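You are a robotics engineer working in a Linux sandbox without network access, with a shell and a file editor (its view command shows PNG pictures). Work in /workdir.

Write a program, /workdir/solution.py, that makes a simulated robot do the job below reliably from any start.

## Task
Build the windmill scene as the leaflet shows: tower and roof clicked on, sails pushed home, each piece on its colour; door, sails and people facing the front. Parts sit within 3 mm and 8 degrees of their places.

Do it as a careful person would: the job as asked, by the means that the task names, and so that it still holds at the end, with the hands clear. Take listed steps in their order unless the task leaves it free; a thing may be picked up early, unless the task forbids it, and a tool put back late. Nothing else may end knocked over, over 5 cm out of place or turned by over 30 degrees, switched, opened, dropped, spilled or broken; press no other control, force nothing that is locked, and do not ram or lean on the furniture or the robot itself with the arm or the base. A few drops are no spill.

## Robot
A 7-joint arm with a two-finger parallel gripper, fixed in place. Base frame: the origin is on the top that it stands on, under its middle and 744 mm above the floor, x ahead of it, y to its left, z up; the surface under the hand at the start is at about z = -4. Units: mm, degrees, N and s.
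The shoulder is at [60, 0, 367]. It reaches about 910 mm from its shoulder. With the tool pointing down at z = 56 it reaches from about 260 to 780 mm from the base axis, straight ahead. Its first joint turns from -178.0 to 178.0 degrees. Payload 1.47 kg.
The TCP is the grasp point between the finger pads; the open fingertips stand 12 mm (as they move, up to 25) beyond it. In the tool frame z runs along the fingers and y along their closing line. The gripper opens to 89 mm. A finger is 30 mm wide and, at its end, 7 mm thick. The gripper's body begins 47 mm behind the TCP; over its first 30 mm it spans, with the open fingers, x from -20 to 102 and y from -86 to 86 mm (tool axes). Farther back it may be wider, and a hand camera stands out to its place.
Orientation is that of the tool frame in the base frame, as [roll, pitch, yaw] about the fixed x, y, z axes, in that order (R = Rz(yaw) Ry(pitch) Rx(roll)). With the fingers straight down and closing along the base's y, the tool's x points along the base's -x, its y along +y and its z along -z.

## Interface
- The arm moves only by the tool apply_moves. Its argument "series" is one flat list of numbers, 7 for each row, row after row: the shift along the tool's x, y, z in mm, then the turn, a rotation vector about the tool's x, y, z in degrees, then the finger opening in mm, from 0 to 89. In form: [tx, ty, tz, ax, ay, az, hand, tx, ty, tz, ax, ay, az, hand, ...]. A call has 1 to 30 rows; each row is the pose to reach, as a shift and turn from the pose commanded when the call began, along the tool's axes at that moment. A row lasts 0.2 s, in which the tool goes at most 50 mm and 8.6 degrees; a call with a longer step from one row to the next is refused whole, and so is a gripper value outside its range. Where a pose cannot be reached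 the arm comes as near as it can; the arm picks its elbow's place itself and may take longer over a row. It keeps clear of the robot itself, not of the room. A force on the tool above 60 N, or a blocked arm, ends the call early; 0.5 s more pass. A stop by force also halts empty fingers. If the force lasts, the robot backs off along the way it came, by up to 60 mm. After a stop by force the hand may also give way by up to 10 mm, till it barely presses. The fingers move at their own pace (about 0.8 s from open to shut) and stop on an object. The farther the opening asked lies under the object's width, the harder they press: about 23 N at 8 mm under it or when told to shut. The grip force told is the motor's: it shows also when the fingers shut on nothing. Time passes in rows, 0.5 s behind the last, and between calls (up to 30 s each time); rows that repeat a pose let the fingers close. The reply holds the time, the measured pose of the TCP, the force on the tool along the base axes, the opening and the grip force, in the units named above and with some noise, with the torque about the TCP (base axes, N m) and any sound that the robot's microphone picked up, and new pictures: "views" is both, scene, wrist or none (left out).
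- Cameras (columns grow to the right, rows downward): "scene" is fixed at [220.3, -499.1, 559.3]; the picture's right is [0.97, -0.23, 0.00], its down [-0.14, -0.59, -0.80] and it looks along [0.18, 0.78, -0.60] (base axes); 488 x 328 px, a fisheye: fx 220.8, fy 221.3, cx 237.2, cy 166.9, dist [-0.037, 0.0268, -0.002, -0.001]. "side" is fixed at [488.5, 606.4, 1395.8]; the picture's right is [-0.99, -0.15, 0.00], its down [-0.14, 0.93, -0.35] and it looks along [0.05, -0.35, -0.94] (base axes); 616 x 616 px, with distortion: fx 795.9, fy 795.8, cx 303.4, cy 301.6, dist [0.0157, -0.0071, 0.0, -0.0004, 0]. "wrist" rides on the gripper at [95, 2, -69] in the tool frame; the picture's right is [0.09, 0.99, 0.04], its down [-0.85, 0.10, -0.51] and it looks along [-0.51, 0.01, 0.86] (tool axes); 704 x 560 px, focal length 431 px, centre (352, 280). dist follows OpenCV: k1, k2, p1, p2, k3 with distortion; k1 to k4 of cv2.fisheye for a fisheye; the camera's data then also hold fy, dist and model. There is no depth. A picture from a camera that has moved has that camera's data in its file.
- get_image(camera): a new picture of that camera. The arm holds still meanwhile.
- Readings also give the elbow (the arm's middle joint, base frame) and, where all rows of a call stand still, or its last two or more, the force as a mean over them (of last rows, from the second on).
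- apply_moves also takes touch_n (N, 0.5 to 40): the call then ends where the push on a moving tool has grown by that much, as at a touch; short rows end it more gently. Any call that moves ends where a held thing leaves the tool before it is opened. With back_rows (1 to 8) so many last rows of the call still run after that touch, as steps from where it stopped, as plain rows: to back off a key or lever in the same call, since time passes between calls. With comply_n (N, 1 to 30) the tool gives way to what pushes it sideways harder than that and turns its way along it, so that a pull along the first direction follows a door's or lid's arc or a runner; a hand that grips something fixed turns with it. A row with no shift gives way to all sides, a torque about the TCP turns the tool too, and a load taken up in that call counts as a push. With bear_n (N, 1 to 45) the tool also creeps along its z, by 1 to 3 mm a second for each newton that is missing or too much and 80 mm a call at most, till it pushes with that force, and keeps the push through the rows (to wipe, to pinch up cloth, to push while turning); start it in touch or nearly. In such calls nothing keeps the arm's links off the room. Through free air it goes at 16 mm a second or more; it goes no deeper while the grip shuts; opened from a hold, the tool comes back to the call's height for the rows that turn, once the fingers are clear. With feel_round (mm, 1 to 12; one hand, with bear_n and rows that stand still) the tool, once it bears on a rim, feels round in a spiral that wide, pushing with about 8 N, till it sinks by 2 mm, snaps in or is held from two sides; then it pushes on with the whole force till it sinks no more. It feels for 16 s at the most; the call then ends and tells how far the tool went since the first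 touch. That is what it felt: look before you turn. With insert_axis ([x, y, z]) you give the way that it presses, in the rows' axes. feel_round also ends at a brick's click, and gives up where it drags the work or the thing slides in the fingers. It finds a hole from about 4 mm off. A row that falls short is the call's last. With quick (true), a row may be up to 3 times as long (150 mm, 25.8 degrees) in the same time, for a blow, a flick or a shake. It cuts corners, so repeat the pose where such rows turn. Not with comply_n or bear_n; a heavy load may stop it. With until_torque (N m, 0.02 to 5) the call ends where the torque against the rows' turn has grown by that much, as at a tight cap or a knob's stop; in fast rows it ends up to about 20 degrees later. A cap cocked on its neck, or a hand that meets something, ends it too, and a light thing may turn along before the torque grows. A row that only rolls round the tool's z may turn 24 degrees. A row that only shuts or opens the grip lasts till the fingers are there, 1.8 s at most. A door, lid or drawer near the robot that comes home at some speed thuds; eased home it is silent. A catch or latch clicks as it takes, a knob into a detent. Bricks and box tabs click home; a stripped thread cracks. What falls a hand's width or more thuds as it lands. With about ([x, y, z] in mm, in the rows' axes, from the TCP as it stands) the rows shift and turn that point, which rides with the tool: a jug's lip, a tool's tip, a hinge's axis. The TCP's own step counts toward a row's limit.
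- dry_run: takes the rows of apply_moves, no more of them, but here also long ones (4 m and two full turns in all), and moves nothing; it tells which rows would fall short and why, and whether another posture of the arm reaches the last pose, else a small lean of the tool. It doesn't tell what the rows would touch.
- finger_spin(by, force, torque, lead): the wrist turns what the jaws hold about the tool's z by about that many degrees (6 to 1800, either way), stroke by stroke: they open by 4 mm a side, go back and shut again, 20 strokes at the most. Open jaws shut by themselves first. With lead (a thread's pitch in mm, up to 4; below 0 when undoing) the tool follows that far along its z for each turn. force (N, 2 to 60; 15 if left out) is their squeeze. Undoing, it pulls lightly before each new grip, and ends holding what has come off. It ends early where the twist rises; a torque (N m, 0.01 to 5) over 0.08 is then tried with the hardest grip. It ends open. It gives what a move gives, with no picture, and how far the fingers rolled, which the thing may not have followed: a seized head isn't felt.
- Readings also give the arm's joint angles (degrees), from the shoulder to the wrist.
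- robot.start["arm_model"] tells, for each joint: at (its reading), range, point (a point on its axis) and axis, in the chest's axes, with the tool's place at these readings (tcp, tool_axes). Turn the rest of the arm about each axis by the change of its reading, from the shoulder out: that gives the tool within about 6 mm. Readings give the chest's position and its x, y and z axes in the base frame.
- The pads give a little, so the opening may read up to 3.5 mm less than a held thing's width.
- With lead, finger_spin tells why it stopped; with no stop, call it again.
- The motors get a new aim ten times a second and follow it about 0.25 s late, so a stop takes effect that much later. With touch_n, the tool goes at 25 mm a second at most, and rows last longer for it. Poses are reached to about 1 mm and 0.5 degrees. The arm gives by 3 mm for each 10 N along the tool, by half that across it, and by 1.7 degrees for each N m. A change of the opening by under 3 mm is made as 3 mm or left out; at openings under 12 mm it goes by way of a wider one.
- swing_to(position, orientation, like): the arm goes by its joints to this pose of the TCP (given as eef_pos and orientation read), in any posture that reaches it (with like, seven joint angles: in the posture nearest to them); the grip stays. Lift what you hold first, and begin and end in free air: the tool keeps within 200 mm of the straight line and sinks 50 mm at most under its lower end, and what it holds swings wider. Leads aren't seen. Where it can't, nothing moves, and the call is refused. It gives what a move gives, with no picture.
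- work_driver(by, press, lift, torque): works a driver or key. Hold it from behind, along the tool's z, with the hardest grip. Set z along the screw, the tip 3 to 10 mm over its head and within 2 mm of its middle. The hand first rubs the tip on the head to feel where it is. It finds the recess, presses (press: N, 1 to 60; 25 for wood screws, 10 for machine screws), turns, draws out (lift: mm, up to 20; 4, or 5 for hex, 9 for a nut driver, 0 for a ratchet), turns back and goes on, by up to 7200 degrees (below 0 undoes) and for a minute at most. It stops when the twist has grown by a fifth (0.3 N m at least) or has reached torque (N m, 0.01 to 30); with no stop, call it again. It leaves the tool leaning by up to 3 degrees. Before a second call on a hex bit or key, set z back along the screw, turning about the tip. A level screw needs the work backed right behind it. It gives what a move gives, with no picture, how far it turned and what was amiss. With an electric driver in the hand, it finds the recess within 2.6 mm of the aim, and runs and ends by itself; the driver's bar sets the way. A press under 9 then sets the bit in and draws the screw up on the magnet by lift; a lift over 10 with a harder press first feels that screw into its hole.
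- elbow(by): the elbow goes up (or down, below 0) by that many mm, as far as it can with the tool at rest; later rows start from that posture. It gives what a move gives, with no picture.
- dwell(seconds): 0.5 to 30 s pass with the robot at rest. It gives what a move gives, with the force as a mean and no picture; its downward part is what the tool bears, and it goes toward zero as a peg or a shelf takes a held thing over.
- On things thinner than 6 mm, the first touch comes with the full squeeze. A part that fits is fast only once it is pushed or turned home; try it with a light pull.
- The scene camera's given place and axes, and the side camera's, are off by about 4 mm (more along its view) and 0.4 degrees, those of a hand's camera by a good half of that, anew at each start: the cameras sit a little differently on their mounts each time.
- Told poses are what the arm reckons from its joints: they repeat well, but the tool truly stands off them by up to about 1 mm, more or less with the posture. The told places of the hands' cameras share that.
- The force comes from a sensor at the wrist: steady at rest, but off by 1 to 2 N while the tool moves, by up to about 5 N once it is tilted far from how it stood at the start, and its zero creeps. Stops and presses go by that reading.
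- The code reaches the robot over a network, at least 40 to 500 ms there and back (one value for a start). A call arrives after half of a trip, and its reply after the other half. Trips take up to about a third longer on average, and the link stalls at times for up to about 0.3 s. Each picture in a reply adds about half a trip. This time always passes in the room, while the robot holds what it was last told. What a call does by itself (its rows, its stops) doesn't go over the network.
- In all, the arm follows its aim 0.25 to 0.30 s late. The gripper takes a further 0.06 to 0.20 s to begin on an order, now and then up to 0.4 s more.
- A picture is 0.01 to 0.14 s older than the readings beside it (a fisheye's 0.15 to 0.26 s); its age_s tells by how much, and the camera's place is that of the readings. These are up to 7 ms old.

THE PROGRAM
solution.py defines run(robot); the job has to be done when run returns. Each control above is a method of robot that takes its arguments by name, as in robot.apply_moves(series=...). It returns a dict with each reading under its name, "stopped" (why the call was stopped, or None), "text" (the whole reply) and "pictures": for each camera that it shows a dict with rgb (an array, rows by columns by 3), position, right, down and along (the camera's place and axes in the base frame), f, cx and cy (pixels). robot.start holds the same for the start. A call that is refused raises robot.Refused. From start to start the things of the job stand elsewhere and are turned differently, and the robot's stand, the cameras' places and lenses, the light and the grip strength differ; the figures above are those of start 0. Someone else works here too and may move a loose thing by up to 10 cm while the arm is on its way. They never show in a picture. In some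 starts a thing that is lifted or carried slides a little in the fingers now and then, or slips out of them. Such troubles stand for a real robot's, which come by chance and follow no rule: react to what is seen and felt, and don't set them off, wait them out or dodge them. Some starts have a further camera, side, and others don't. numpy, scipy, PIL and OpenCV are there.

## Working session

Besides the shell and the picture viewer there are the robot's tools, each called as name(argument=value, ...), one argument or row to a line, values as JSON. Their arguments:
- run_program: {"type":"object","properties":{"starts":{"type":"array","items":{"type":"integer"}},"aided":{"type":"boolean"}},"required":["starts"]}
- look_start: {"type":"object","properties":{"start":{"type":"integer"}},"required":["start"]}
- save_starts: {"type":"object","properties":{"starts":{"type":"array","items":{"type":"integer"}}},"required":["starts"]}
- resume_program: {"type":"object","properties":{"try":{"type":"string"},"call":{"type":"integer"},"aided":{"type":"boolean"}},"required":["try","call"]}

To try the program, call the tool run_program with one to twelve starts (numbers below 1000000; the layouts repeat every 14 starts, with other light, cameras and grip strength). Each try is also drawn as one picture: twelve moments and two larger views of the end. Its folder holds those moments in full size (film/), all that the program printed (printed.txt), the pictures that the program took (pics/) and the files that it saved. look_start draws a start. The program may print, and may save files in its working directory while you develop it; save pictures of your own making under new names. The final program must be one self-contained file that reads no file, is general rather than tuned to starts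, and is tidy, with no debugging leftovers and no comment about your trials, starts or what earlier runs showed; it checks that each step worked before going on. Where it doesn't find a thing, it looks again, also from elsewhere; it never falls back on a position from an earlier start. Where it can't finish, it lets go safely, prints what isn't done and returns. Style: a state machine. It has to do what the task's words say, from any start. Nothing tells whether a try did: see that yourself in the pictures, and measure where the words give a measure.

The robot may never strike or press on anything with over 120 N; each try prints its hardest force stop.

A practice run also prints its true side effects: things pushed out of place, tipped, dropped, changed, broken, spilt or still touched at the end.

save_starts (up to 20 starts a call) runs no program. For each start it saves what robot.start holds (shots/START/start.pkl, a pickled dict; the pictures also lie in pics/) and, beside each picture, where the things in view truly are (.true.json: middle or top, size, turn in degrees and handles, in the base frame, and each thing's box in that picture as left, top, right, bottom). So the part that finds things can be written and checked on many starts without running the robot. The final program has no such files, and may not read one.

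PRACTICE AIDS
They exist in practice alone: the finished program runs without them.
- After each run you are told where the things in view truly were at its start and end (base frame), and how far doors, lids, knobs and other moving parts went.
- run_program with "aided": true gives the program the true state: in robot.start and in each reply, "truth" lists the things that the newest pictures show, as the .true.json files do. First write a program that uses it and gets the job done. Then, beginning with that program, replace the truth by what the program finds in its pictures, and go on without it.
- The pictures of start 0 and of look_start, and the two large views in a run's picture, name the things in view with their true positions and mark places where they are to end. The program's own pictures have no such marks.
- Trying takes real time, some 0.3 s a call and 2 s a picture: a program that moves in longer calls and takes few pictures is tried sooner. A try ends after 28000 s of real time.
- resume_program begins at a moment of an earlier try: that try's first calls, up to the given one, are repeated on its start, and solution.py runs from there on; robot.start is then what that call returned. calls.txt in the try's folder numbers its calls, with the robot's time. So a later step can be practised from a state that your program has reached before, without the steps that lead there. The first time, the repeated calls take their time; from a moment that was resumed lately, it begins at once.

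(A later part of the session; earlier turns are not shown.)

```bash
cd /workdir && cat src/30_scene.py src/50_eye.py
```

```text
# ---------------------------------------------------------------- the scene

NOMINAL_SCALE = 1.72
FOUND, CONFIRMED = 0.43, 0.3    # the least quality of a sighting anywhere, and of one where a thing is expected
STEP = 5
LEAFLET_CELLS, LEAFLET_DEPTH = (360 // STEP, 480 // STEP), 215
PLAN = np.float32(lattice((-300, 1000, STEP), (-800, 1000, STEP), (0, 0, 1)).reshape(261, 361, 3))


class Camera:
    """The wrist camera, and what was learnt about the error of its mount and its colour cast."""

    def __init__(self, start):
        self.mount = inverse(pose_in(start)) @ camera_pose(start["pictures"]["wrist"])
        self.fix, self.gain = np.eye(4), np.ones(3)

    def balance(self, views, place):
        """Takes the commonest tint round a place for the table's."""
        colours = []
        for view in views:
            points = carry(inverse(view.pose), PLAN[norm(PLAN - place * [1, 1, 0]) < 400])
            colours.append(cv2.blur(view.rgb, (5, 5)).reshape(-1, 3)[view.index(points[view.shows(points)])])
        colours = np.vstack(colours)
        colours = colours[::1 + len(colours) // 800]
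        tint = tone_of(colours)[:, 1:]
        alike = norm(tint[:, None] - tint) < 0.035
        votes = alike.sum(1) * np.exp(-0.5 * (norm(tint - TONES[TABLE, 1:]) / 0.2) ** 2)
        self.gain = COLOURS["table"] / colours[alike[votes.argmax()]].mean(0)


class Part:
    """One part of the kit: where it belongs on its host, and where it was last seen, unless it is in the hand."""

    def __init__(self, name, kind, host=None, seat=None):
        self.name, self.kind, self.host, self.seat = name, kind, host, seat
        self.pose, self.lost, self.tries = None, True, 0
        self.front_seen = self.seated = self.clicked = self.done = False

    @property
    def shape(self):
        return self.kind.seated if self.seated else self.kind.shape

    @property
    def middle(self):
        return carry(self.pose, self.kind.middle)

    @property
    def points(self):
        return carry(self.pose, self.kind.hull)

    def lose(self):
        self.lost, self.done = True, False

    def set_loose(self, pose):
        self.pose = pose
        self.lost = self.front_seen = self.seated = self.clicked = self.done = False

    def alike(self, pose):
        """All poses in which it looks as in this one."""
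        return pose @ turn(Z, np.arange(0, 360, self.kind.period))


def blurred(plan, width):
    return cv2.GaussianBlur(np.float32(plan), (0, 0), width / STEP)


def opened(plan, cells):
    return cv2.morphologyEx(np.uint8(plan), cv2.MORPH_OPEN, np.ones(cells, np.uint8)) > 0


def best_span(gains, shortest=1, longest=np.inf):
    """The slice of the gains that has the greatest sum."""
    sums = np.r_[0, np.cumsum(gains)]
    first, last = np.indices((len(sums), len(sums)))
    totals = np.where((last - first >= shortest) & (last - first <= longest), sums[last] - sums[first], -np.inf)
    return slice(*np.unravel_index(totals.argmax(), totals.shape))


def tally(views, points, paint):
    """In how many views each point is seen, and in how many it looks like the paint."""
    counts = np.zeros((2, *points.shape[:-1]))
    for view in views:
        counts += view.sample(carry(np.float32(inverse(view.pose)), np.float32(points)), paint)
    return counts


def plan_of(views, points, paint):
    """How like the paint each point looks, on average over the views."""
    seen, like = tally(views, points, paint)
    return like / (seen + 0.3)


def cell_at(points):
    cells = np.clip((points[..., :2] - PLAN[0, 0, :2]) / STEP + 0.5, 0, np.subtract(PLAN.shape[:2], 1))
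    return tuple(np.moveaxis(cells.astype(np.int16), -1, 0))


def quality_of(sighting):
    return sighting.quality


def showing(views, point):
    return [view for view in views if view.shows(carry(inverse(view.pose), point + 12 * SIGHTS)).any()]


class Scene:
    """What the pictures have told about the table, the hill and the parts."""

    def __init__(self, camera):
        self.camera, self.scale, self.table = camera, NOMINAL_SCALE, 0.0
        self.hill, self.parts = Part("hill", hill_kind(NOMINAL_SCALE)), []
        self.zone = self.open = None
        self.walls = self.clutter = np.zeros((0, 3))

    def known(self, but=None):
        return [part for part in (self.hill, *self.parts) if part.pose is not None and part is not but]

    def neighbours(self, part):
        return [other for other in self.known(part) if other.host and not other.lost]

    def lost(self):
        return {part for part in (self.hill, *self.parts) if part.lost}

    def over_hill(self, points, margin=0):
        if self.hill.pose is None:
            return np.zeros(np.shape(points)[:-1], bool)
        return (abs(carry(inverse(self.hill.pose), points)) < self.hill.kind.hull.max(0) + margin)[..., :2].all(-1)

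    def ground(self, points):
        """The height of what a loose thing rests on at these places."""
        return self.table + HILL_TOP * self.scale * self.over_hill(points)

    def points(self, but=None):
        return np.vstack([STAND, self.walls, self.clutter, *(part.points for part in self.known(but))])

    def obstacles(self, but=None):
        """What is in the way.  Till the table is mapped, all that could stand on it is."""
        return Obstacles(self.points(but), 150 if self.zone is None else self.table)

    def goal(self, part, like=None):
        """Where a part belongs; of the turns that look alike, the one nearest to a given pose."""
        goal = part.host.pose @ part.seat
        if tilt_of(goal) < 45:
            goal = shift(origin(goal)) @ turn(Z, yaw_of(self.hill.pose))
        if like is None:
            return goal
        spin = yaw_of(inverse(goal) @ like)
        return goal @ turn(Z, spin if part.kind.period == ROUND else spin - wrap(spin, part.kind.period))

    def parking_place(self, near):
        """A place on the table with room all round, in easy reach."""
        free = np.uint8(self.open)
        free[cell_at(self.points())] = 0
        room = STEP * cv2.distanceTransform(free, cv2.DIST_L2, 5)
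        stretch = abs(norm(PLAN) - 480)
        merit = np.minimum(room, 130) - stretch ** 2 / 500 - norm(PLAN - near) / 15
        return PLAN[np.unravel_index(np.where(room > 45, merit, -np.inf).argmax(), room.shape)] + self.table * Z

    def move(self, part, pose):
        """Gives a part a new pose, and takes along what is seated in it."""
        for other in self.parts:
            if other.seated and other.host is part:
                self.move(other, pose @ inverse(part.pose) @ other.pose)
        part.pose, part.lost = pose, False

    def watch(self, view):
        """Nothing is in the way, and no loose part is still there, where a new picture shows the bare table."""
        self.carve([view])
        for part in self.known()[1:]:
            seen, bare = tally([view], part.points, TABLE).mean(1)
            if not (part.seated or part.lost) and seen > 0.5 and bare > 0.7 * seen:
                part.lose()

    def unhidden(self, views, part, place):
        """The views of a place, with the other parts that stand before it covered."""
        others = self.neighbours(part)
        if part is self.hill:
            return [view.behind((other.shape, other.pose) for other in others) for view in views]
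        return showing([view.behind((other.shape, other.pose) for other in others
                                    if norm(other.middle - origin(view.pose)) < norm(place - origin(view.pose)))
                        for view in showing(views, place)], place)

    def blobs(self, part, views, height, size):
        """The places on the ground above which a patch of the part's main paints shows, clearest first."""
        ground = PLAN + self.ground(PLAN)[..., None] * Z
        share = np.zeros(PLAN.shape[:2])
        share[self.zone] = sum(plan_of(views, ground[self.zone] + height * Z, paint) for paint in part.kind.paints)
        share[self.over_hill(PLAN, 12) | ~self.open] *= 0.3
        for other in self.neighbours(part):
            share[cell_at(other.points[other.points[:, 2] < 70])] = 0
        contrast = blurred(share, size) - blurred(share, 3 * size)
        peaks = (contrast == cv2.dilate(contrast, np.ones((7, 7)))) & (contrast > max(0.015, 0.15 * contrast.max()))
        return ground[peaks][np.argsort(-contrast[peaks])[:5]]

    def guesses(self, part, views):
        """The poses that look most like a part, anywhere in view."""
        kind, guesses = part.kind, []
        size = 5 if kind.period == 90 else kind.radius / 2
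        for rests in kind.rests:
            for place in self.blobs(part, views, carry(rests, kind.middle)[:, 2].min(), size):
                pose, score = climb(kind.shape, self.unhidden(views, part, place), shift(place) @ rests, kind.middle,
                                    [size / 2, size / 2, 2, 2, 2, 8])
                taken = any(norm(other.middle - carry(pose, kind.middle)) < 22 for other in self.neighbours(part))
                if score > 0.25 and not taken:
                    guesses.append((score, pose))
        return [pose for _, pose in sorted(guesses, key=lambda guess: -guess[0])[:4]]

    def search(self, part, views):
        """Looks for a loose part where it was and anywhere in view.  Tells whether it was found."""
        guesses = self.guesses(part, views) + ([] if part.pose is None else [part.pose])
        best = max((self.fit_loose(part, views, guess) for guess in guesses), key=quality_of, default=Sighting(None, 0))
        if best.quality and 60 < tilt_of(best.pose) < 120:
            end_for_end = twisted(best.pose, np.r_[0, 0, 0, 180 * Z], shift(carry(best.pose, part.kind.height / 2 * Z)))
            best = max(best, self.fit_loose(part, views, end_for_end), key=quality_of)
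        if best.quality > FOUND:
            part.set_loose(best.pose)
        return best.quality > FOUND

    def fit_loose(self, part, views, pose):
        """Sharpens the pose of a loose part.  One that nearly stands is taken to stand; sails rest anyhow."""
        kind, spread = part.kind, [5, 5, 3, 4, 4, 6]
        middle = carry(pose, kind.middle)
        if tilt_of(pose) < 15 and kind.period != 90:
            pose = shift([*middle[:2], self.ground(middle)]) @ turn(Z, yaw_of(pose))
            spread = [5, 5, 0.5 if len(views) > 1 else FIXED, FIXED, FIXED, 4]
        return sight(kind.shape, self.unhidden(views, part, middle), pose, shift(middle), spread)

    def find_front(self, part, views):
        """Turns a part's pose to where the marks of its front show.  Tells whether they do."""
        turns = np.arange(-180, 180, 4)
        views, poses = self.unhidden(views, part, part.middle), part.pose @ turn(Z, turns)
        evidence = sum((front_evidence(part.kind, view, poses) for view in views), np.zeros(len(poses)))
        best = evidence.argmax()
        if evidence[best] < 0.025:
            return False
        if not part.seated or abs(turns[best]) > 30:
            part.pose = sight(part.shape, views, poses[best], poses[best], [1, 1, FIXED, FIXED, FIXED, 5]).pose
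        return True

    def refit(self, part, views):
        """Measures anew where the hill stands, and the mill up to this part.  Tells whether they are still there."""
        if part.host and not self.refit(part.host, views):
            return False
        pose, quality = sight(part.shape, self.unhidden(views, part, part.middle), upright(part.pose), upright(part.pose),
                              [2, 2, 0.5, FIXED, FIXED, 1], (5, 3, 2) if part.host else (10, 5, 3, 2))
        if quality > CONFIRMED:
            self.move(part, pose)
        return quality > CONFIRMED or part.clicked

    def measure_seated(self, part, views):
        """Finds how a part sits in its seat.  Tells whether it is there."""
        views, mouth = self.unhidden(views, part, part.middle), part.pose @ shift(part.kind.sunk * Z)
        pose, quality = max((sight(part.shape, views, pose, mouth, [1, 1, 1, 1, 1, 4], (8, 5, 3, 2))
                             for pose in spun(part.kind, part.pose)), key=quality_of)
        if quality > CONFIRMED:
            self.move(part, pose)
        return quality > CONFIRMED

    def sits_well(self, part, mm, degrees):
        error = inverse(self.goal(part, part.pose)) @ part.pose
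        offset = carry(error, part.kind.middle) - part.kind.middle - 1.5 * Z * bool(part.kind.press and not part.clicked)
        return norm(offset) < mm and norm(turn_of(error)) < degrees

    def find_hill(self, views):
        """Tries the pattern of the hill's coloured spots at every place and turn; gives the best pose."""
        top = PLAN + (self.table + (HILL_TOP + SPOT_FLOOR) / 2 * self.scale) * Z
        plaster = blurred(plan_of(views, top, PAINT["plaster"]), 20)
        places, turns = PLAN[blurred(plaster, 30) >= 0.5 * plaster.max()], turn(Z, np.arange(0, 360, 4))
        scores = 0
        for at, paint in SPOTS.values():
            spots = np.sqrt(blurred(plan_of(views, top, PAINT[paint]), 7) * plaster)
            scores += spots[cell_at(places + np.float32(rotate(turns, self.scale * np.r_[at, 0]))[:, None])]
        best_turn, best_place = np.unravel_index(scores.argmax(), scores.shape)
        return shift(places[best_place] + self.table * Z) @ turns[best_turn]

    def measure_hill(self, views, reaches):
        """Finds the hill's pose and size together with the error of the camera's mount."""
        views = self.unhidden(views, self.hill, self.hill.middle)
        told = np.array([view.told for view in views])
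        pose = upright(self.hill.pose)

        def unpacked(numbers):
            return shift(numbers[:3]) @ pose @ turn(Z, numbers[3]), 1 + numbers[4] / 100, shift(numbers[5:8]) @ turn(numbers[8:])

        def frames_for(numbers):
            hill, stretch, fix = unpacked(numbers)
            return inverse(told @ fix) @ hill @ np.diag([stretch, stretch, stretch, 1])

        fit = fit_outline(self.hill.shape, views, frames_for, [9, 9, 6, 5, 6, 1.5, 1.5, 3, 0.2, 0.2, 0.2], reaches)
        self.hill.pose, stretch, self.camera.fix = unpacked(fit.numbers)
        self.scale, self.table = self.scale * stretch, self.hill.pose[2, 3]
        self.hill.kind = hill_kind(self.scale)
        return fit.support

    def bareness(self, views, grid):
        """Above zero where a grid lies on the table, below where it lies on something else; zero where it is not seen."""
        ground = grid + self.table * Z
        seen, bare = tally(views, ground, TABLE)
        return np.where(self.over_hill(ground, 15), 0.3, np.minimum((bare - 0.3 * seen) / (seen + 0.01), 0.3))

    def table_frame(self, views):
        """A frame whose x points across the table to its back, and whose y runs along it."""
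        bare = blurred(self.bareness(views, PLAN), 7)
        fall = np.stack(np.gradient(bare), -1)
        brink = (norm(fall) > 0.03) & (norm(PLAN) < 900)
        votes = [np.histogram(PLAN[brink] @ way, 800, (0, 800), weights=fall[brink] @ way[:2])[0]
                 for way in heading(np.arange(360))]
        lines = cv2.GaussianBlur(np.array(votes), (25, 1), 4) ** 2
        angles = lines.reshape(4, 90, -1).sum((0, 2)).argmax() + np.array([[0, 180], [90, 270]])
        extents = np.percentile(heading(angles) @ PLAN[bare > 0.25].T, 97, axis=2)
        across = extents.sum(1).argmin()
        return turn(Z, angles[across, extents[across].argmax()])

    def map_table(self, views):
        """Finds the table top and the leaflet that leans at its back.  The fence is right behind the leaflet."""
        frame, depths, lanes = self.table_frame(views), PLAN[:, 0, 0], PLAN[0, :, 1]
        bare = self.bareness(views, carry(frame, PLAN))
        low, high = lanes[best_span(bare[abs(depths - 250) < 120].sum(0))][[0, -1]]
        bare *= (lanes >= low) & (lanes <= high)
        bands, rows = cv2.blur(bare, (1, 9)), np.flatnonzero(abs(depths - 450) < 130)
        steps = bands[rows - 5] - 2 * bands[rows + 4] - 0.3
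        spans = [best_span(step, *LEAFLET_CELLS) for step in steps]
        best = np.argmax([step[span].sum() for step, span in zip(steps, spans)])
        front, foot, (first, last) = depths[best_span(bare.sum(1)).start], depths[rows[best]], lanes[spans[best]][[0, -1]]
        back = foot + LEAFLET_DEPTH
        face = lattice((foot - 8, foot - 8, 1), (first - 10, last + 10, 10), (0, 290, 10))
        beside = lattice((front, back, 30), (-700, 1000, 30), (100, 100, 1))
        beside = beside[(beside[:, 1] < low - 60) | (beside[:, 1] > high + 60)]
        beside[beside[:, 0] > foot, 2] = 290
        fence = lattice((back, back, 1), (-700, 900, 25), (0, 800, 25))
        self.walls = carry(frame, np.vstack([face + face[:, 2:] / np.sqrt(3) * X, beside, fence])) + self.table * Z
        depth, lane, _ = np.moveaxis(carry(inverse(frame), PLAN), -1, 0)
        self.zone = (depth > front) & (depth < back - 25) & (lane > low) & (lane < high) & (abs(norm(PLAN) - 575) < 450)
        self.open = self.zone & ((depth < foot) | (lane < first) | (lane > last))
        self.dbg = yaw_of(frame), front, foot, back, low, high, first, last

    def map_clutter(self, views):
        """Takes whatever else hides the table for something in the way."""
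        seen, bare = tally([self.without_kit(view) for view in views], PLAN + self.table * Z, TABLE)
        feet = PLAN[opened(self.open & (seen > 0) & (bare < 0.1), (3, 3))][::2]
        self.clutter = (feet[:, None] + (self.table + np.arange(5, 51, 9))[:, None] * Z).reshape(-1, 3)
        self.carve(views)

    def without_kit(self, view):
        return view.behind((part.shape, part.pose) for part in self.known())

    def carve(self, views):
        """Nothing is in the way where the table shows through."""
        self.clutter = self.clutter[tally(views, self.clutter, TABLE)[1] < 0.3]

    def lay_out_parts(self):
        """Lists the parts in the leaflet's order, each with its seat, at the size that the hill has."""
        kinds, scale, earlier = part_kinds(self.scale), self.scale, self.parts
        tower = Part("tower", kinds["tower"], self.hill, shift(scale * np.r_[SOCKET, 7]))
        roof = Part("roof", kinds["roof"], tower, shift(scale * 67 * Z))
        sails = Part("sails", kinds["sails"], roof, shift(scale * np.array([0, 6.2, 13.6])) @ turn(X, 90))
        self.parts = [tower, roof, sails] + [Part(name, kinds[name], self.hill, shift(scale * np.r_[at, SPOT_FLOOR]))
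                                             for name, (at, _) in SPOTS.items()]
        for part, same in zip(self.parts, earlier):
            part.pose, part.lost = same.pose, same.lost

# ---------------------------------------------------------------- looking

Outlook = namedtuple("Outlook", "distances elevations")
CLOSE = Outlook((180, 260), (32, 56))
OVERHEAD = Outlook((260, 320), (60, 84))
ACROSS = Outlook((270, 330), (35, 47))
DETAIL = Outlook((170, 210), (50, 70))


def survey_poses(shoulder, offset):
    """Two arcs of tool poses high over the table: one looks inward, the other outward."""
    arcs = [(azimuth, 400, 10, 0) for azimuth in range(-100, 101, 40)]
    arcs += [(azimuth, 470, 0, 150) for azimuth in range(95, -116, -30)]
    azimuth, radius, tilt, spin = np.transpose(arcs)
    return (shift([*shoulder[:2], 380]) @ turn(Z, azimuth + offset) @ shift(np.outer(radius, X))
            @ turn(Y, -tilt) @ turn(X, 180) @ turn(Z, spin))


def viewpoints(target, outlook):
    """Camera poses that look at a place from all round."""
    azimuth, elevation, distance, roll = lattice((0, 340, 20), (*outlook.elevations, 12), (*outlook.distances, 40),
                                                 (-90, 210, 60)).T
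    return shift(target) @ turn(Z, azimuth) @ turn(Y, -90 - elevation) @ shift(np.outer(-distance, Z)) @ turn(Z, roll)


def blocked(ways, points):
    """Which lines of sight from the origin pass close by any of the points."""
    points = np.float32(points[norm(points) < 220][::3])
    along = points @ np.float32(unit(ways)).T
    return ((along > 12) & (dot(points, points)[:, None] - along ** 2 < 14 ** 2)).any(0)


class Eye:
    """Carries the wrist camera to where it sees what is asked for."""

    def __init__(self, arm, scene):
        self.arm, self.scene = arm, scene

    def snap(self):
        view = View(self.scene.camera, self.arm.robot.get_image(camera="wrist")["pictures"]["wrist"], self.arm.width)
        if self.scene.parts:
            self.scene.watch(view)
        return view

    def survey(self, offset):
        """Views of the whole table."""
        arm, obstacles, views = self.arm, self.scene.obstacles(), []
        poses = survey_poses(arm.chain.shoulder, offset)
        for pose, joints, cost in zip(poses, *arm.appraise(poses, 0 * Z, obstacles, WIDE_OPEN, 15)):
            if cost < np.inf and arm.travel(pose, joints, obstacles):
                arm.set_fingers(WIDE_OPEN)
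                views.append(self.snap())
        return views

    def look(self, target, part, outlook, earlier, side=None):
        """A list with one more view of a place, unlike the earlier ones and if possible from the given side; or none."""
        arm, obstacles = self.arm, self.scene.obstacles()
        eyes = viewpoints(target, outlook)
        tools, ways = eyes @ inverse(self.scene.camera.mount), origin(eyes) - target
        dislike = leaning(tools) + norm(ways) / 80 + 8 * blocked(ways, self.scene.points(part) - target)
        for view in earlier:
            dislike += 9 * np.exp(-(angle_between(ways, origin(view.pose) - target) / 45) ** 2)
        if side is not None:
            dislike += abs(wrap(bearing(ways) - side)) / 15
        if outlook is CLOSE:
            dislike -= angle_between(ways, Z) / 12
        joints, cost = np.zeros((len(tools), 7)), np.full(len(tools), np.inf)
        for some in np.array_split(np.argsort(dislike), 12):
            if dislike[some[0]] + 2 < cost.min():
                joints[some], effort = arm.appraise(tools[some], 0 * Z, obstacles, WIDE_OPEN, 20)
                cost[some] = dislike[some] + effort + abs(joints[some] - arm.joints).max(1) / 150
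        for best in np.argsort(cost)[:8]:
            if cost[best] < np.inf and arm.travel(tools[best], joints[best], obstacles):
                arm.set_fingers(WIDE_OPEN)
                return [self.snap()]
        return []
```

```bash
cd /workdir && cat src/15_kit.py src/40_body.py; cat tools/t10.py; cat exp/trace.py
```

```text
# ---------------------------------------------------------------- the kit

HILL_TOP, SPOT_FLOOR, SOCKET_FLOOR = 14, 9.9, 6
SOCKET = (-36.5, 20.5)
SPOTS = {
    "left cypress": ((-80.9, 29.3), "green spot"), "right cypress": ((80.9, 29.3), "green spot"),
    "drummer": ((45.7, 29.3), "red"), "shepherd": ((10.5, 29.3), "brown"),
    "sack": ((-80.9, -29.3), "yellow"), "well": ((65.6, -1.1), "slate"),
    "water carrier": ((80.9, -29.3), "blue"), "lavender seller": ((45.7, -29.3), "purple"),
    "miller": ((10.5, -29.3), "white"),
}
BASE = ((0, 0), (7.5, 0), (8, 0.6), (8, 4.5), (7.4, 5))


def hill_skins():
    long, wide, corner = 90.7, 38.6, 9.3
    rim = [[x, y, 90 * i + a] for i, (x, y) in enumerate([(long, wide), (-long, wide), (-long, -wide), (long, -wide)])
           for a in range(0, 91, 15)] + [[long, wide, 360]]
    rim = resampled(np.multiply(rim, [1, 1, 0.1]), 2.5)[0]
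    flank = np.array([(0, 0), (0, 3), (0, 6), (0, 9), (0, 13.8), (-0.2, HILL_TOP)])
    grid = (rim * [1, 1, 0])[:, None] + heading(10 * rim[:, 2])[:, None] * (corner + flank[:, :1]) + Z * flank[:, 1:]
    skins = [skin(grid, ["plaster"], True)]
    top, edges = sheet("plaster", (-95, -44, HILL_TOP), 190 * X, 88 * Y, step=0.8)
    hollows = [(SOCKET, "hollow", 13.6, SOCKET_FLOOR)] + [(at, paint, 8.4, SPOT_FLOOR) for at, paint in SPOTS.values()]
    for at, paint, radius, floor in hollows:
        top = pick(top, norm(top.middle[:, :2] - at) > radius + 0.7)
        skins.append(lathe("plaster", (radius + 1, HILL_TOP), (radius, HILL_TOP), (radius, floor),
                           paint, (0, floor), at=(*at, 0)))
    return skins + [(top, pick(edges, slice(0)))]


def tower_skins():
    return [lathe("stone", (0, 0), (12.5, 0), (12.9, 0.8), (12.9, 7), (17, 7), (15.5, 73), (10.7, 73),
                  "hollow", (10.5, 65), (0, 65)),
            lathe("door", (17.2, 7.6), (16.8, 29.1), arc=20.8),
            lathe("black", (16.3, 45.7), (16.1, 54.8), arc=12.7)]


def roof_skins():
    return [lathe("timber", (0, 0), (9.6, 0), (10, 0.8), (10, 6), (15.7, 6.2), (15.8, 20.8),
                  "tile", (17.6, 21.1), (17.6, 21.5), (0.8, 40.6), (0, 41)),
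            lathe("brass", (5, 0), (3.8, 0), "timber", (0, 0), at=(0, -15.9, 13.6), axis=-Y, step=0.8)]


def sails_skins():
    skins = [lathe("axle", (0, 0), (2.7, 0), (2.7, 22), "knob", (4.7, 22.1), (4.6, 26), (5.7, 26.3), (5.6, 39.5),
                   (2.6, 42), (0, 42))]
    for angle in range(45, 360, 90):
        out, side = heading(angle), heading(angle + 90)
        skins += [plank("spar", 5 * out - 1.1 * side + 27 * Z, 2.2 * side, 2.8 * Z, 42.7 * out),
                  plank("cloth", 15 * out + 1.2 * side + 27.9 * Z, 11.7 * side, 0.9 * Z, 32.9 * out)]
    return skins


def cypress_skins():
    return [lathe("green spot", *BASE, (2.4, 5), (2.4, 8),
                  "green", (4, 8), (7.2, 13.8), (7.8, 27.8), (6.8, 43.4), (3.5, 57.1), (0.6, 65.3), (0, 65.6))]


def sack_skins():
    return [lathe("yellow", *BASE, "sacking", (7.5, 8), (7.5, 17.4), (3, 22.6), (4.7, 26.8), (0, 27))]


def well_skins():
    return [lathe("slate", *BASE[:3], (7.8, 17.1), (7.3, 17.4), (5.8, 17.5), (5.7, 15.9), "water", (0, 15.5))]


def figure_skins(coat, legs, hat, brim, *load):
    """A clay figure: a man, or without legs a woman, with a load in the hands."""
    skins = [lathe(coat, *BASE, (0, 5))]
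    if legs:
        skins += [lathe(legs, (2.6, 5), (2.4, 15.4), at=(side * 3.1, 0, 0)) for side in (-1, 1)]
        skins += [lathe(coat, (0, 15.4), (6.7, 15.6), (6.2, 22), (6.1, 30.3), (3.2, 33.7))]
    else:
        skins += [lathe(coat, (6.9, 5), (6.8, 16), (5.5, 22), (5.7, 30.3), (3.2, 33.7)),
                  lathe("linen", (7.2, 8.4), (7.1, 16), (6.3, 20.5), arc=43)]
    skins += [lathe("skin", (2.7, 33.4), (3.5, 35), (3.8, 38),
                    hat, (brim, 37.9), (brim, 38.7), (3.5, 38.8), (2.9, 42), (0, 42))]
    for side in (-1, 1):
        elbow, hand = (side * 5.9, -2.8, 24), (side * 3.4, -6.2, 23.3)
        skins += [rod(coat, (side * 5.3, 0, 29.5), elbow, 1.8), rod(coat, elbow, hand, 1.6),
                  lathe("skin", (0, -1.8), (1.6, -0.8), (1.6, 0.8), (0, 1.8), at=hand)]
    return skins + [lathe(*load, at=(0, -7.3, 0))]


FIGURES = {
    "drummer": ("red", "linen", "black", 5.5, "blue", (0, 15), (3, 16.2), (3.1, 21.5), "linen", (3.6, 22), (0, 22)),
    "shepherd": ("brown", "slate", "felt", 5.9, "wool", (0, 18), (1.9, 19), (3.3, 22), (2.3, 24.5), (0, 25.4)),
    "water carrier": ("blue", None, "white", 4.1,
                      "jug", (0, 17), (1.7, 17.4), (3.1, 20.8), (1.4, 24.5), (1.9, 26.2), (0, 26.5)),
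    "lavender seller": ("purple", None, "straw", 6.4,
                        "bread", (0, 16.5), (2.3, 18), (2.9, 22), "lilac", (3.2, 23.5), (3, 25.5), (0, 26.5)),
    "miller": ("white", "grey", "white", 3.9, "bread", (0, 17), (1.7, 18), (3, 21), (1.8, 25.5), (0, 26.6)),
}


SPIN_STEP = ROUND = 15
SPINS = np.arange(0, 360, SPIN_STEP)


class Kind:
    """A sort of part.  It is described in kit units and keeps its measures in mm.

    paints, middle: its main paints, and the height at which they are looked for
    tilts: the ways it can rest
    period: the turn about its axis after which it looks the same
    sunk: how deep it goes into its seat
    width: how thick it is between the fingers
    holds: how far down the fingertips may reach, and how far they may then be turned from its sides; best first
    marks: the paint of its back, then the paints that only its front has
    press: for a part that has to be pressed home, the height at which the fingertips bear on it, and their opening
    slack: how far it may shift and turn in the fingers: across the pads, between them and along its axis
    """

    def __init__(self, scale, skins, paints, middle, tilts=(0,), period=360, sunk=0, width=0, holds=(), marks=(),
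                 press=(), slack=(FIXED, 1, 2, FIXED, 2, 2)):
        self.shape, self.seated = Shape(skins, scale), Shape(skins, scale, sunk) if sunk else None
        self.paints, self.marks = ([PAINT[name] for name in names] for names in (paints, marks))
        self.middle, self.sunk, self.width = scale * middle * Z, scale * sunk, scale * width
        self.holds = [(scale * height, leeway) for height, leeway in holds]
        self.press = [scale * length for length in press]
        self.period, self.slack, self.hull = period, slack, self.shape.hull
        self.height, self.radius = self.hull[:, 2].max(), norm(self.hull[:, :2]).max()
        self.rests = [self.resting(tilt) for tilt in tilts]

    def resting(self, tilt):
        """The poses in which it rests at this tilt, with its middle over the origin."""
        step = 15 if self.period == 90 or not tilt else 45
        yaw, roll = lattice((0, 345 if tilt else 0, 15), (0, max(self.period - step, 0), step)).T
        poses = turn(Z, yaw) @ turn(Y, tilt) @ turn(Z, roll) @ shift(-self.middle)
        return shift(-carry(poses, self.hull)[..., 2].min(1)[:, None] * Z) @ poses

    @cached_property
    def boxes(self):
        """Boxes round its slices."""
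        slices = np.round(self.hull[:, 2] / 12)
        return [(*np.ravel([piece.min(0), piece.max(0)], "F"), 1)
                for piece in (self.hull[slices == level] for level in np.unique(slices))]


def hill_kind(scale):
    return Kind(scale, hill_skins(), ["plaster"], HILL_TOP)


def part_kinds(scale):
    small = {"sunk": HILL_TOP - SPOT_FLOOR, "width": 15.6}
    cypress = Kind(scale, cypress_skins(), ["green"], 30, [0, 90], ROUND, holds=[(22, 90), (28, 90), (36, 90)], **small)
    kinds = {
        "tower": Kind(scale, tower_skins(), ["stone"], 38, [0, 91], sunk=6.9, width=33, holds=[(38, 90), (48, 90)],
                      marks=["stone", "door"], press=(73, 22)),
        "roof": Kind(scale, roof_skins(), ["tile"], 25, [0, 46, 83, 131], sunk=6, width=35, holds=[(11, 90), (16, 90)],
                     marks=["timber", "brass"], press=(41, 0)),
        "sails": Kind(scale, sails_skins(), ["knob"], 35, [0, 36, 160], 90, sunk=22, width=11.4,
                      holds=[(32, 90), (34, 90)], slack=(0.2, 0.5, 0.2, FIXED, 0.1, 2)),
        "left cypress": cypress, "right cypress": cypress,
        "sack": Kind(scale, sack_skins(), ["sacking"], 13, [0, 92], ROUND, holds=[(9, 90), (13, 90)], **small),
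        "well": Kind(scale, well_skins(), ["slate", "water"], 9, [0, 90], ROUND, holds=[(9, 90), (12, 90)], **small),
    }
    for name, looks in FIGURES.items():
        coat, legs, _, _, load = looks[:5]
        kinds[name] = Kind(scale, figure_skins(*looks), [coat], 22, [0, 93], holds=[(20, 15), (27, 90)],
                           marks=[coat, load] if legs else [coat, load, "linen"], **small)
    return kinds

# ---------------------------------------------------------------- the robot's body

WIDE_OPEN = 89
FAR = 30                # gaps beyond this count alike

# Boxes are rows of (x from, x to, y from, y to, z from, z to, radius of the edges) in their link's frame.
HAND = [(-22, 28, -53, 53, -85, -47, 6), (-38, 38, -53, 53, -155, -85, 16), (-57, -30, -16, 16, -124, -83, 2),
        (70, 113, -24, 22, -106, -57, 8), (30, 85, -12, 12, -135, -90, 8), (-20, 20, -62, 0, -185, -150, 8),
        (-42, 42, -42, 42, -310, -115, 40)]
UPPER_ARM = [(-60, 60, -60, 60, -300, 0, 58), (-10, 110, -100, 100, -60, 60, 55)]
FOREARM = [(-50, 50, -75, 116, -60, 50, 35), (-50, 50, -50, 116, -330, 0, 45)]
WRIST = [(-120, 50, -70, 60, -50, 50, 45)]


def fingertip(opening):
    """How far the fingertips stand beyond the TCP: the fingers swing on links of 55 mm."""
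    return np.sqrt(55 ** 2 - (opening / 2 - 8.9) ** 2) - 30.5


def finger_boxes(opening):
    inner, tip = opening / 2, fingertip(opening)
    spans = [(0, 7.5, -10, 0), (0, 14.5, -45, -10), (2, 25, -58, -36), (min(0, 8.5 - opening / 4), 41, -100, -52)]
    return [(-16, 16, *sorted((side * (inner + a), side * (inner + b))), tip + back, tip + front, 2)
            for side in (-1, 1) for a, b, back, front in spans]


def box_gaps(points, boxes):
    """Distances of points from boxes, negative inside."""
    radius = boxes[..., 6]
    beyond = np.maximum(boxes[..., 0:6:2] - points, points - boxes[..., 1:6:2]) + radius[..., None]
    outside = np.maximum(beyond, 0)
    return np.sqrt(np.einsum("...i,...i", outside, outside)) - radius


def lowest(poses, boxes):
    """How low some boxes reach in each pose of their frame."""
    boxes = np.asarray(boxes)
    core = boxes[:, :6].reshape(-1, 3, 2) + boxes[:, 6, None, None] * [1, -1]
    return ((poses[:, None, 2, :3, None] * core).min(3).sum(2) - boxes[:, 6]).min(1) + poses[:, 2, 3]


def box_corners(box):
    return np.array(list(product(box[0:2], box[2:4], box[4:6])), float)


def column(middle, radius, top):
    angle, height = lattice((0, 360, 700 / radius), (0, top, 14)).T
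    return np.add(middle, radius * heading(angle) + height[:, None] * Z)


# The robot's own stand: its plate, the foot under it and the mast behind.
PLATE = (-145, 144, -131, 226, 76, 104)
STAND = np.vstack([lattice((*PLATE[0:2], 9), (*PLATE[2:4], 9), (*PLATE[4:6], 28)),
                   column((0, 0, 0), 116, 76), column((-108, 178, 0), 45, 900)])


class Obstacles:
    """Points that the robot has to keep clear of, in bundles of neighbours, and the table top."""

    def __init__(self, points, table):
        points = np.resize(np.float32(points), (1, 2 ** int(np.ceil(np.log2(len(points)))), 3))
        while points.shape[1] > 32:
            widest = np.ptp(points, axis=1).argmax(1)
            order = np.take_along_axis(points, widest[:, None, None], 2).argsort(1)
            points = np.take_along_axis(points, order, 1).reshape(2 * len(points), -1, 3)
        self.points, self.table = points, table
        self.middles = (points.max(1) + points.min(1)) / 2
        self.radii = norm(points - self.middles[:, None]).max(1)

    def gaps(self, poses, boxes):
        """How near a link's boxes come to anything, for each of the link's poses."""
        poses, boxes = np.float32(poses), np.float32(boxes)
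        if len(poses) > 100:
            return np.concatenate([self.gaps(some, boxes) for some in np.array_split(poses, 2)])
        gaps = np.minimum(lowest(poses, boxes) - self.table, FAR)
        axes, places = poses[:, :3, :3], origin(poses)[:, None]
        middles = (self.middles - places) @ axes
        whole = np.where([1, 0, 1, 0, 1, 0, 1], boxes.min(0), boxes.max(0))
        pose, bundle = np.nonzero(box_gaps(middles, whole) - self.radii < gaps[:, None])
        rough = box_gaps(middles[pose, bundle][:, None], boxes)
        np.minimum.at(gaps, pose, rough.min(1) + self.radii[bundle])
        pair, box = np.nonzero(rough - self.radii[bundle, None] < gaps[pose, None])
        pose, bundle = pose[pair], bundle[pair]
        fine = box_gaps((self.points[bundle] - places[pose]) @ axes[pose], boxes[box, None])
        np.minimum.at(gaps, pose, fine.min(1))
        return gaps


def pose_in(reading):
    pose = shift(reading["eef_pos"])
    pose[:3, :3] = Rotation.from_euler("xyz", reading["orientation"], degrees=True).as_matrix()
    return pose


class Chain:
    """The arm's joints.  Every method takes and gives many postures or poses at once."""

    def __init__(self, start):
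        model = start["arm_model"]
        self.at, self.limits = np.array(model["at"]), np.array(model["range"]).T
        self.shoulder = np.add(model["point"][0], start["chest position"])
        self.points = np.add(model["point"], start["chest position"])
        self.axes = unit(model["axis"])
        self.crosses = np.cross(np.eye(3), self.axes[:, None])
        self.tool = pose_in(start)
        self.links = [(joint, self.frame(*axes), boxes) for joint, axes, boxes in
                      [(2, (2, 3, 2), UPPER_ARM), (4, (5, 5, 4), FOREARM), (5, (5, 5, 6), WRIST)]]

    def frame(self, point, y, z):
        frame = shift(self.points[point])
        frame[:3, :3] = np.stack([np.cross(self.axes[y], self.axes[z]), self.axes[y], self.axes[z]], 1)
        return frame

    def motions(self, joints):
        """How each link is moved from where it is at the start."""
        angle = np.radians(joints - self.at)[..., None, None]
        own = np.tile(np.eye(4), angle.shape)
        own[..., :3, :3] += np.sin(angle) * self.crosses + (1 - np.cos(angle)) * (self.crosses @ self.crosses)
        own[..., :3, 3] = self.points - np.einsum("njab,jb->nja", own[..., :3, :3], self.points)
        for joint in range(1, 7):
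            own[:, joint] = own[:, joint - 1] @ own[:, joint]
        return own

    def poses(self, joints):
        return self.motions(joints)[:, 6] @ self.tool

    def jacobians(self, joints):
        """The tool's poses, and how the joints move it; 5 mm count as much as a degree."""
        motions = self.motions(joints)
        tool = motions[:, 6] @ self.tool
        axes = np.einsum("njab,jb->nja", motions[..., :3, :3], self.axes)
        points = np.einsum("njab,jb->nja", motions[..., :3, :3], self.points) + origin(motions)
        sweep = np.radians(np.cross(axes, origin(tool)[:, None] - points)) / 5
        return tool, np.concatenate([sweep, axes], 2).swapaxes(1, 2)

    def plain_postures(self, goals):
        """First guesses: the arm in one plane, elbow up, with its last joint turned to suit."""
        joints = np.tile([0.0, 10, 0, 115, 0, 45, 0], (len(goals), 1))
        joints[:, 0] = bearing(origin(goals) - 150 * goals[:, :3, 2] - self.shoulder)
        tool = self.poses(joints)
        tool = swivel(tool[:, :3, 2], goals[:, :3, 2]) @ tool
        joints[:, 6] = turn_of(inverse(tool) @ goals)[:, 2]
        return joints

    def solve(self, goals, like=None, rounds=20):
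        """Postures that come as near as they can to the goals, and how awkward each is (infinite if short)."""
        joints = self.plain_postures(goals) if like is None else np.array(like, float)
        for left in range(rounds, -1, -1):
            tool, jacobian = self.jacobians(joints)
            error = np.hstack([(origin(goals) - origin(tool)) / 5, turn_of(goals @ inverse(tool))])
            square = jacobian @ jacobian.swapaxes(1, 2)
            if left:
                wish = -joints * [0, 0, 0.5, 0, 0.25, 0, 0]
                wish[:, 6] = np.clip(joints[:, 6], -155, 155) - joints[:, 6]
                wish *= like is None and left > 4
                rest = error - np.einsum("nij,nj->ni", jacobian, wish)
                step = wish + (np.linalg.solve(square + 2e-3 * np.eye(6), rest[..., None]) * jacobian).sum(1)
                joints += step / np.maximum(1, abs(step).max(1, keepdims=True) / 20)
                if like is None:
                    joints[:, 6] = wrap(joints[:, 6])
                joints[:, 3] = np.maximum(joints[:, 3], 27)
        slack = np.minimum(joints - self.limits[0], self.limits[1] - joints).min(1)
        agility = np.sqrt(abs(np.linalg.eigvalsh(square)[:, 0]))
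        strain = (8 / np.maximum(slack, 1)) ** 2 + (0.1 / (agility + 1e-3)) ** 2 + (joints[:, 2] / 60) ** 2
        return joints, np.where((norm(error) < 0.15) & (slack > 3), strain, np.inf)

    def gaps(self, joints, obstacles):
        """How near the arm's links come to anything in each posture."""
        motions = self.motions(joints)
        return np.min([obstacles.gaps(motions[:, joint] @ frame, boxes) for joint, frame, boxes in self.links], 0)
from dev import *
class Rb: pass
for s in (list(map(int,sys.argv[1:])) or starts()):
    st,S=scene(s); rb=Rb(); rb.start=st; arm=Arm(rb); rnd=np.random.default_rng(0); line=''; t0=time.time()
    def desc(g,p):
        if g.pose is None: return 'NONE'
        z=g.pose[:3,2]; 
        return '%.1f(p%.0f h%.0f)'%(g.cost,np.degrees(np.arcsin(-g.pose[2,0])),carry(g.pose,fingertip(p.kind.width)*Z)[2]/S.scale)
    for p in S.parts:
        goal=S.goal(p); line+=' '+p.name[:3]+':'
        if p.pose is not None:
            g=Grip(np.inf,None,None)
            if p.name!='tower': g=choose_grip(arm,S,p,90*Z,goal,p.kind.period,rnd); line+=desc(g,p)
            if g.cost>14:
                park=shift(S.parking_place(p.middle))@turn(Z,yaw_of(goal))
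                g=choose_grip(arm,S,p,90*Z,park,ROUND,rnd); line+='P'+desc(g,p)
                p.pose=park; g=choose_grip(arm,S,p,90*Z,goal,p.kind.period,rnd); line+='>'+desc(g,p)
        p.pose=goal; p.seated=True
    print(s,line,'%.0fs'%(time.time()-t0))

# ---------------------------------------------------------------- development trace (not part of the final program)
import sys, time, pickle, os, traceback
def run(robot):
    sys.stdout=open('log.txt','w',buffering=1); t0=time.time(); cv2.setNumThreads(1)
    np.set_printoptions(suppress=True,precision=1,linewidth=220)
    G=globals(); T={}; N=[0,0]; vf=open('views.pkl','wb')
    def note(r):
        for t in r.get('truth') or []:
            if 'centre' in t and any(w in t['name'] for w in ('figure','mill ','sail c','clay','hill')):
                if 'cypress' in t['name']:
                    T['cyp']=[u for u in r['truth'] if 'cypress' in u['name']]
                else: T[t['name']]=[t]
    def truth(part,pose):
        key={'sails':'sail c'}.get(part.name,part.name.replace('left ','').replace('right ',''))
        c=[t for l in T.values() for t in l if key in t['name']]
        if not c or pose is None: return ''
        h=part.kind.hull; mid=carry(pose,(h.max(0)+h.min(0))/2); t=min(c,key=lambda t:norm(mid-t['centre']))
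        return ' ERR %s yaw %.1f tilt %.1f/%s'%(mid-t['centre'],wrap(yaw_of(pose)-t['yaw'],part.kind.period) if part.kind.period>15 else 0,tilt_of(pose),t['tilt'])
    class Proxy:
        Refused=robot.Refused; start=robot.start
        def __getattr__(s,name):
            def call(**k):
                try: r=getattr(robot,name)(**k); N[0]+=1
                except robot.Refused as e: print('    REFUSED',N[0],name,e,B.arm.joints,{a:np.round(b,1).tolist() for a,b in k.items() if a!='series'}); raise
                if name=='get_image':
                    note(r); p=dict(r['pictures']['wrist']); p['jpg']=cv2.imencode('.png',p.pop('rgb'),[cv2.IMWRITE_PNG_COMPRESSION,1])[1]; S=B.scene
                    p.update(n=N[1],w=B.arm.width,truth=r.get('truth'),fix=S.camera.fix,gain=S.camera.gain,mount=S.camera.mount,scale=S.scale,table=S.table,part=B.part and B.part.name,
                             load=B.arm.load and B.arm.load.pose,poses={q.name:(q.pose,q.seated) for q in S.known()})
                    pickle.dump(p,vf); vf.flush(); print('  pic',N[1],'call',N[0],np.array(p['position']),'az %.0f el %.0f'%(bearing(-np.array(p['along'])),angle_between(np.array(p['along']),Z)-90)); N[1]+=1
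                elif r['stopped'] or r.get('heard') or 'touch_n' in k or (name=='apply_moves' and cur[0] in VERBOSE):
                    print('   ',N[0],name,np.array(k.get('series',[0]*7)[-7:]),'at',r['eef_pos'],'F',r.get('mean force',r['contact_force']),'w',r['grip_width'],(r['stopped'] or '').replace('the force on the tool changed by as much as was asked','touch')[:22 if 'as was asked' in str(r['stopped']) else 200],r.get('heard') or '',*(['FEEL',r['text'].split('chest axes')[1][55:].replace('\n',' '),r['text'].split('time_s')[0]] if 'feel_round' in k else []))
                if name=='swing_to' and abs(np.subtract(r['joint angles'],k['like'])).max()>12: print('    posture',np.array(r['joint angles']),np.array(k['like']))
                return r
            return call
    VERBOSE=('seat','press'); cur=['']
    def wrapf(owner,name,after):
        f=getattr(owner,name) if owner else G[name]
        def g(*a,**k):
            r=f(*a,**k); after(r,*a); return r
        if owner: setattr(owner,name,g)
        else: G[name]=g
    def d(a,b):
        e=inverse(a)@b; return '%s %s'%(origin(e),turn_of(e))
    def a_sight(r,shape,views,pose,pivot,*rest):
        who=sys._getframe(2).f_code.co_name
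        p=[q for q in (B.part,B.scene.hill,*B.scene.parts) if q and shape in (q.kind.shape,q.kind.seated)][0]
        if who not in ('fit_loose','<genexpr>'): print('  ',who,p.name,len(views),'q %.2f'%r.quality,d(pivot,r.pose@inverse(pose)@pivot),truth(p,r.pose))
        else: Q.append(round(float(r.quality),2))
    Q=[]
    def a_search(r,S,p,views):
        print('   search',p.name,len(views),r,Q,p.pose is not None and p.middle,truth(p,p.pose)); Q.clear()
    wrapf(Scene,'measure_seated',lambda r,S,p,v:(print('   measure_seated',p.name,len(v),r,max(Q or [0]),truth(p,p.pose)),Q.clear()))
    wrapf(None,'sight',a_sight); wrapf(Scene,'search',a_search)
    wrapf(Scene,'measure_hill',lambda r,S,*a:print('   hill %.2f scale %.3f'%(r,S.scale),origin(S.hill.pose),'%.1f'%yaw_of(S.hill.pose),'fix',d(np.eye(4),S.camera.fix)))
    wrapf(Scene,'sits_well',lambda r,S,p,*a:print('   SITS',p.name,r,d(S.goal(p,p.pose)@shift(p.kind.middle),p.pose@shift(p.kind.middle))))
    def a_grip(r,arm,S,p,*a):
        if r.pose is None: print('   grip none'); return
        pit=np.arcsin(-r.pose[2,0]); tip=carry(r.pose,fingertip(p.kind.width)*Z); x=unit(r.pose[:3,0]*[1,1,0]); aside=-(tip@x)/np.cos(pit)
        print('   grip cost %.1f pitch %.0f aside %.0f h %.0f spin %.0f'%(r.cost,np.degrees(pit),aside,(tip[2]-aside*np.sin(pit))/S.scale,bearing(x)),r.joints)
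    wrapf(Arm,'reach',lambda r,arm,*a:cur[0]=='seat' and print('      off',origin(arm.pose)-origin(arm.aim),turn_of(arm.pose@inverse(arm.aim))))
    wrapf(None,'choose_grip',a_grip)
    wrapf(Arm,'set_fingers',lambda r,arm,o:o==0 and print('   gripped',arm.width,arm.squeeze,'of %.1f'%B.part.kind.width))
    def a_travel(r,arm,goal,joints,obs):
        if r: return
        N.append(0); print('   no route',len(N)-2,arm.joints,joints)
        if len(N)<40: pickle.dump(dict(a=arm.joints,b=joints,load=arm.load and tuple(arm.load),w=arm.width,points=obs.points.reshape(-1,3),table=obs.table,start={k:v for k,v in robot.start.items() if k!='pictures'}),open('route%d.pkl'%(len(N)-2),'wb'))
    wrapf(Arm,'travel',a_travel)
    wrapf(Part,'lose',lambda r,p:print('   LOST',p.name,sys._getframe(2).f_code.co_name))
    for st in State:
        n=st.name.lower()
        if hasattr(Builder,n):
            def g(s,f=getattr(Builder,n),n=n):
                cur[0]=n
                if n=='choose' and (time.time()-t0>2400 or s.visits[State.RECOVER]>9 or os.path.exists('/workdir/tmp/stop')): print('GIVEUP'); return State.FINISH
                if s.visits[State.RECOVER]>14 and n!='finish': return State.FINISH
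                if n!='choose': print('==',n.upper(),s.part and s.part.name,'call',N[0],'t %.0f cpu %.0f'%(time.time()-t0,time.process_time()))
                try: return f(s)
                except Setback as e: print('SETBACK',end=' '); raise
            setattr(Builder,n,g)
    note(robot.start); B=Builder(Proxy())
    try: B.run()
    except Exception: print('CRASH',traceback.format_exc())
    print('END calls',N[:2],'t %.0f cpu %.0f'%(time.time()-t0,time.process_time()))
```

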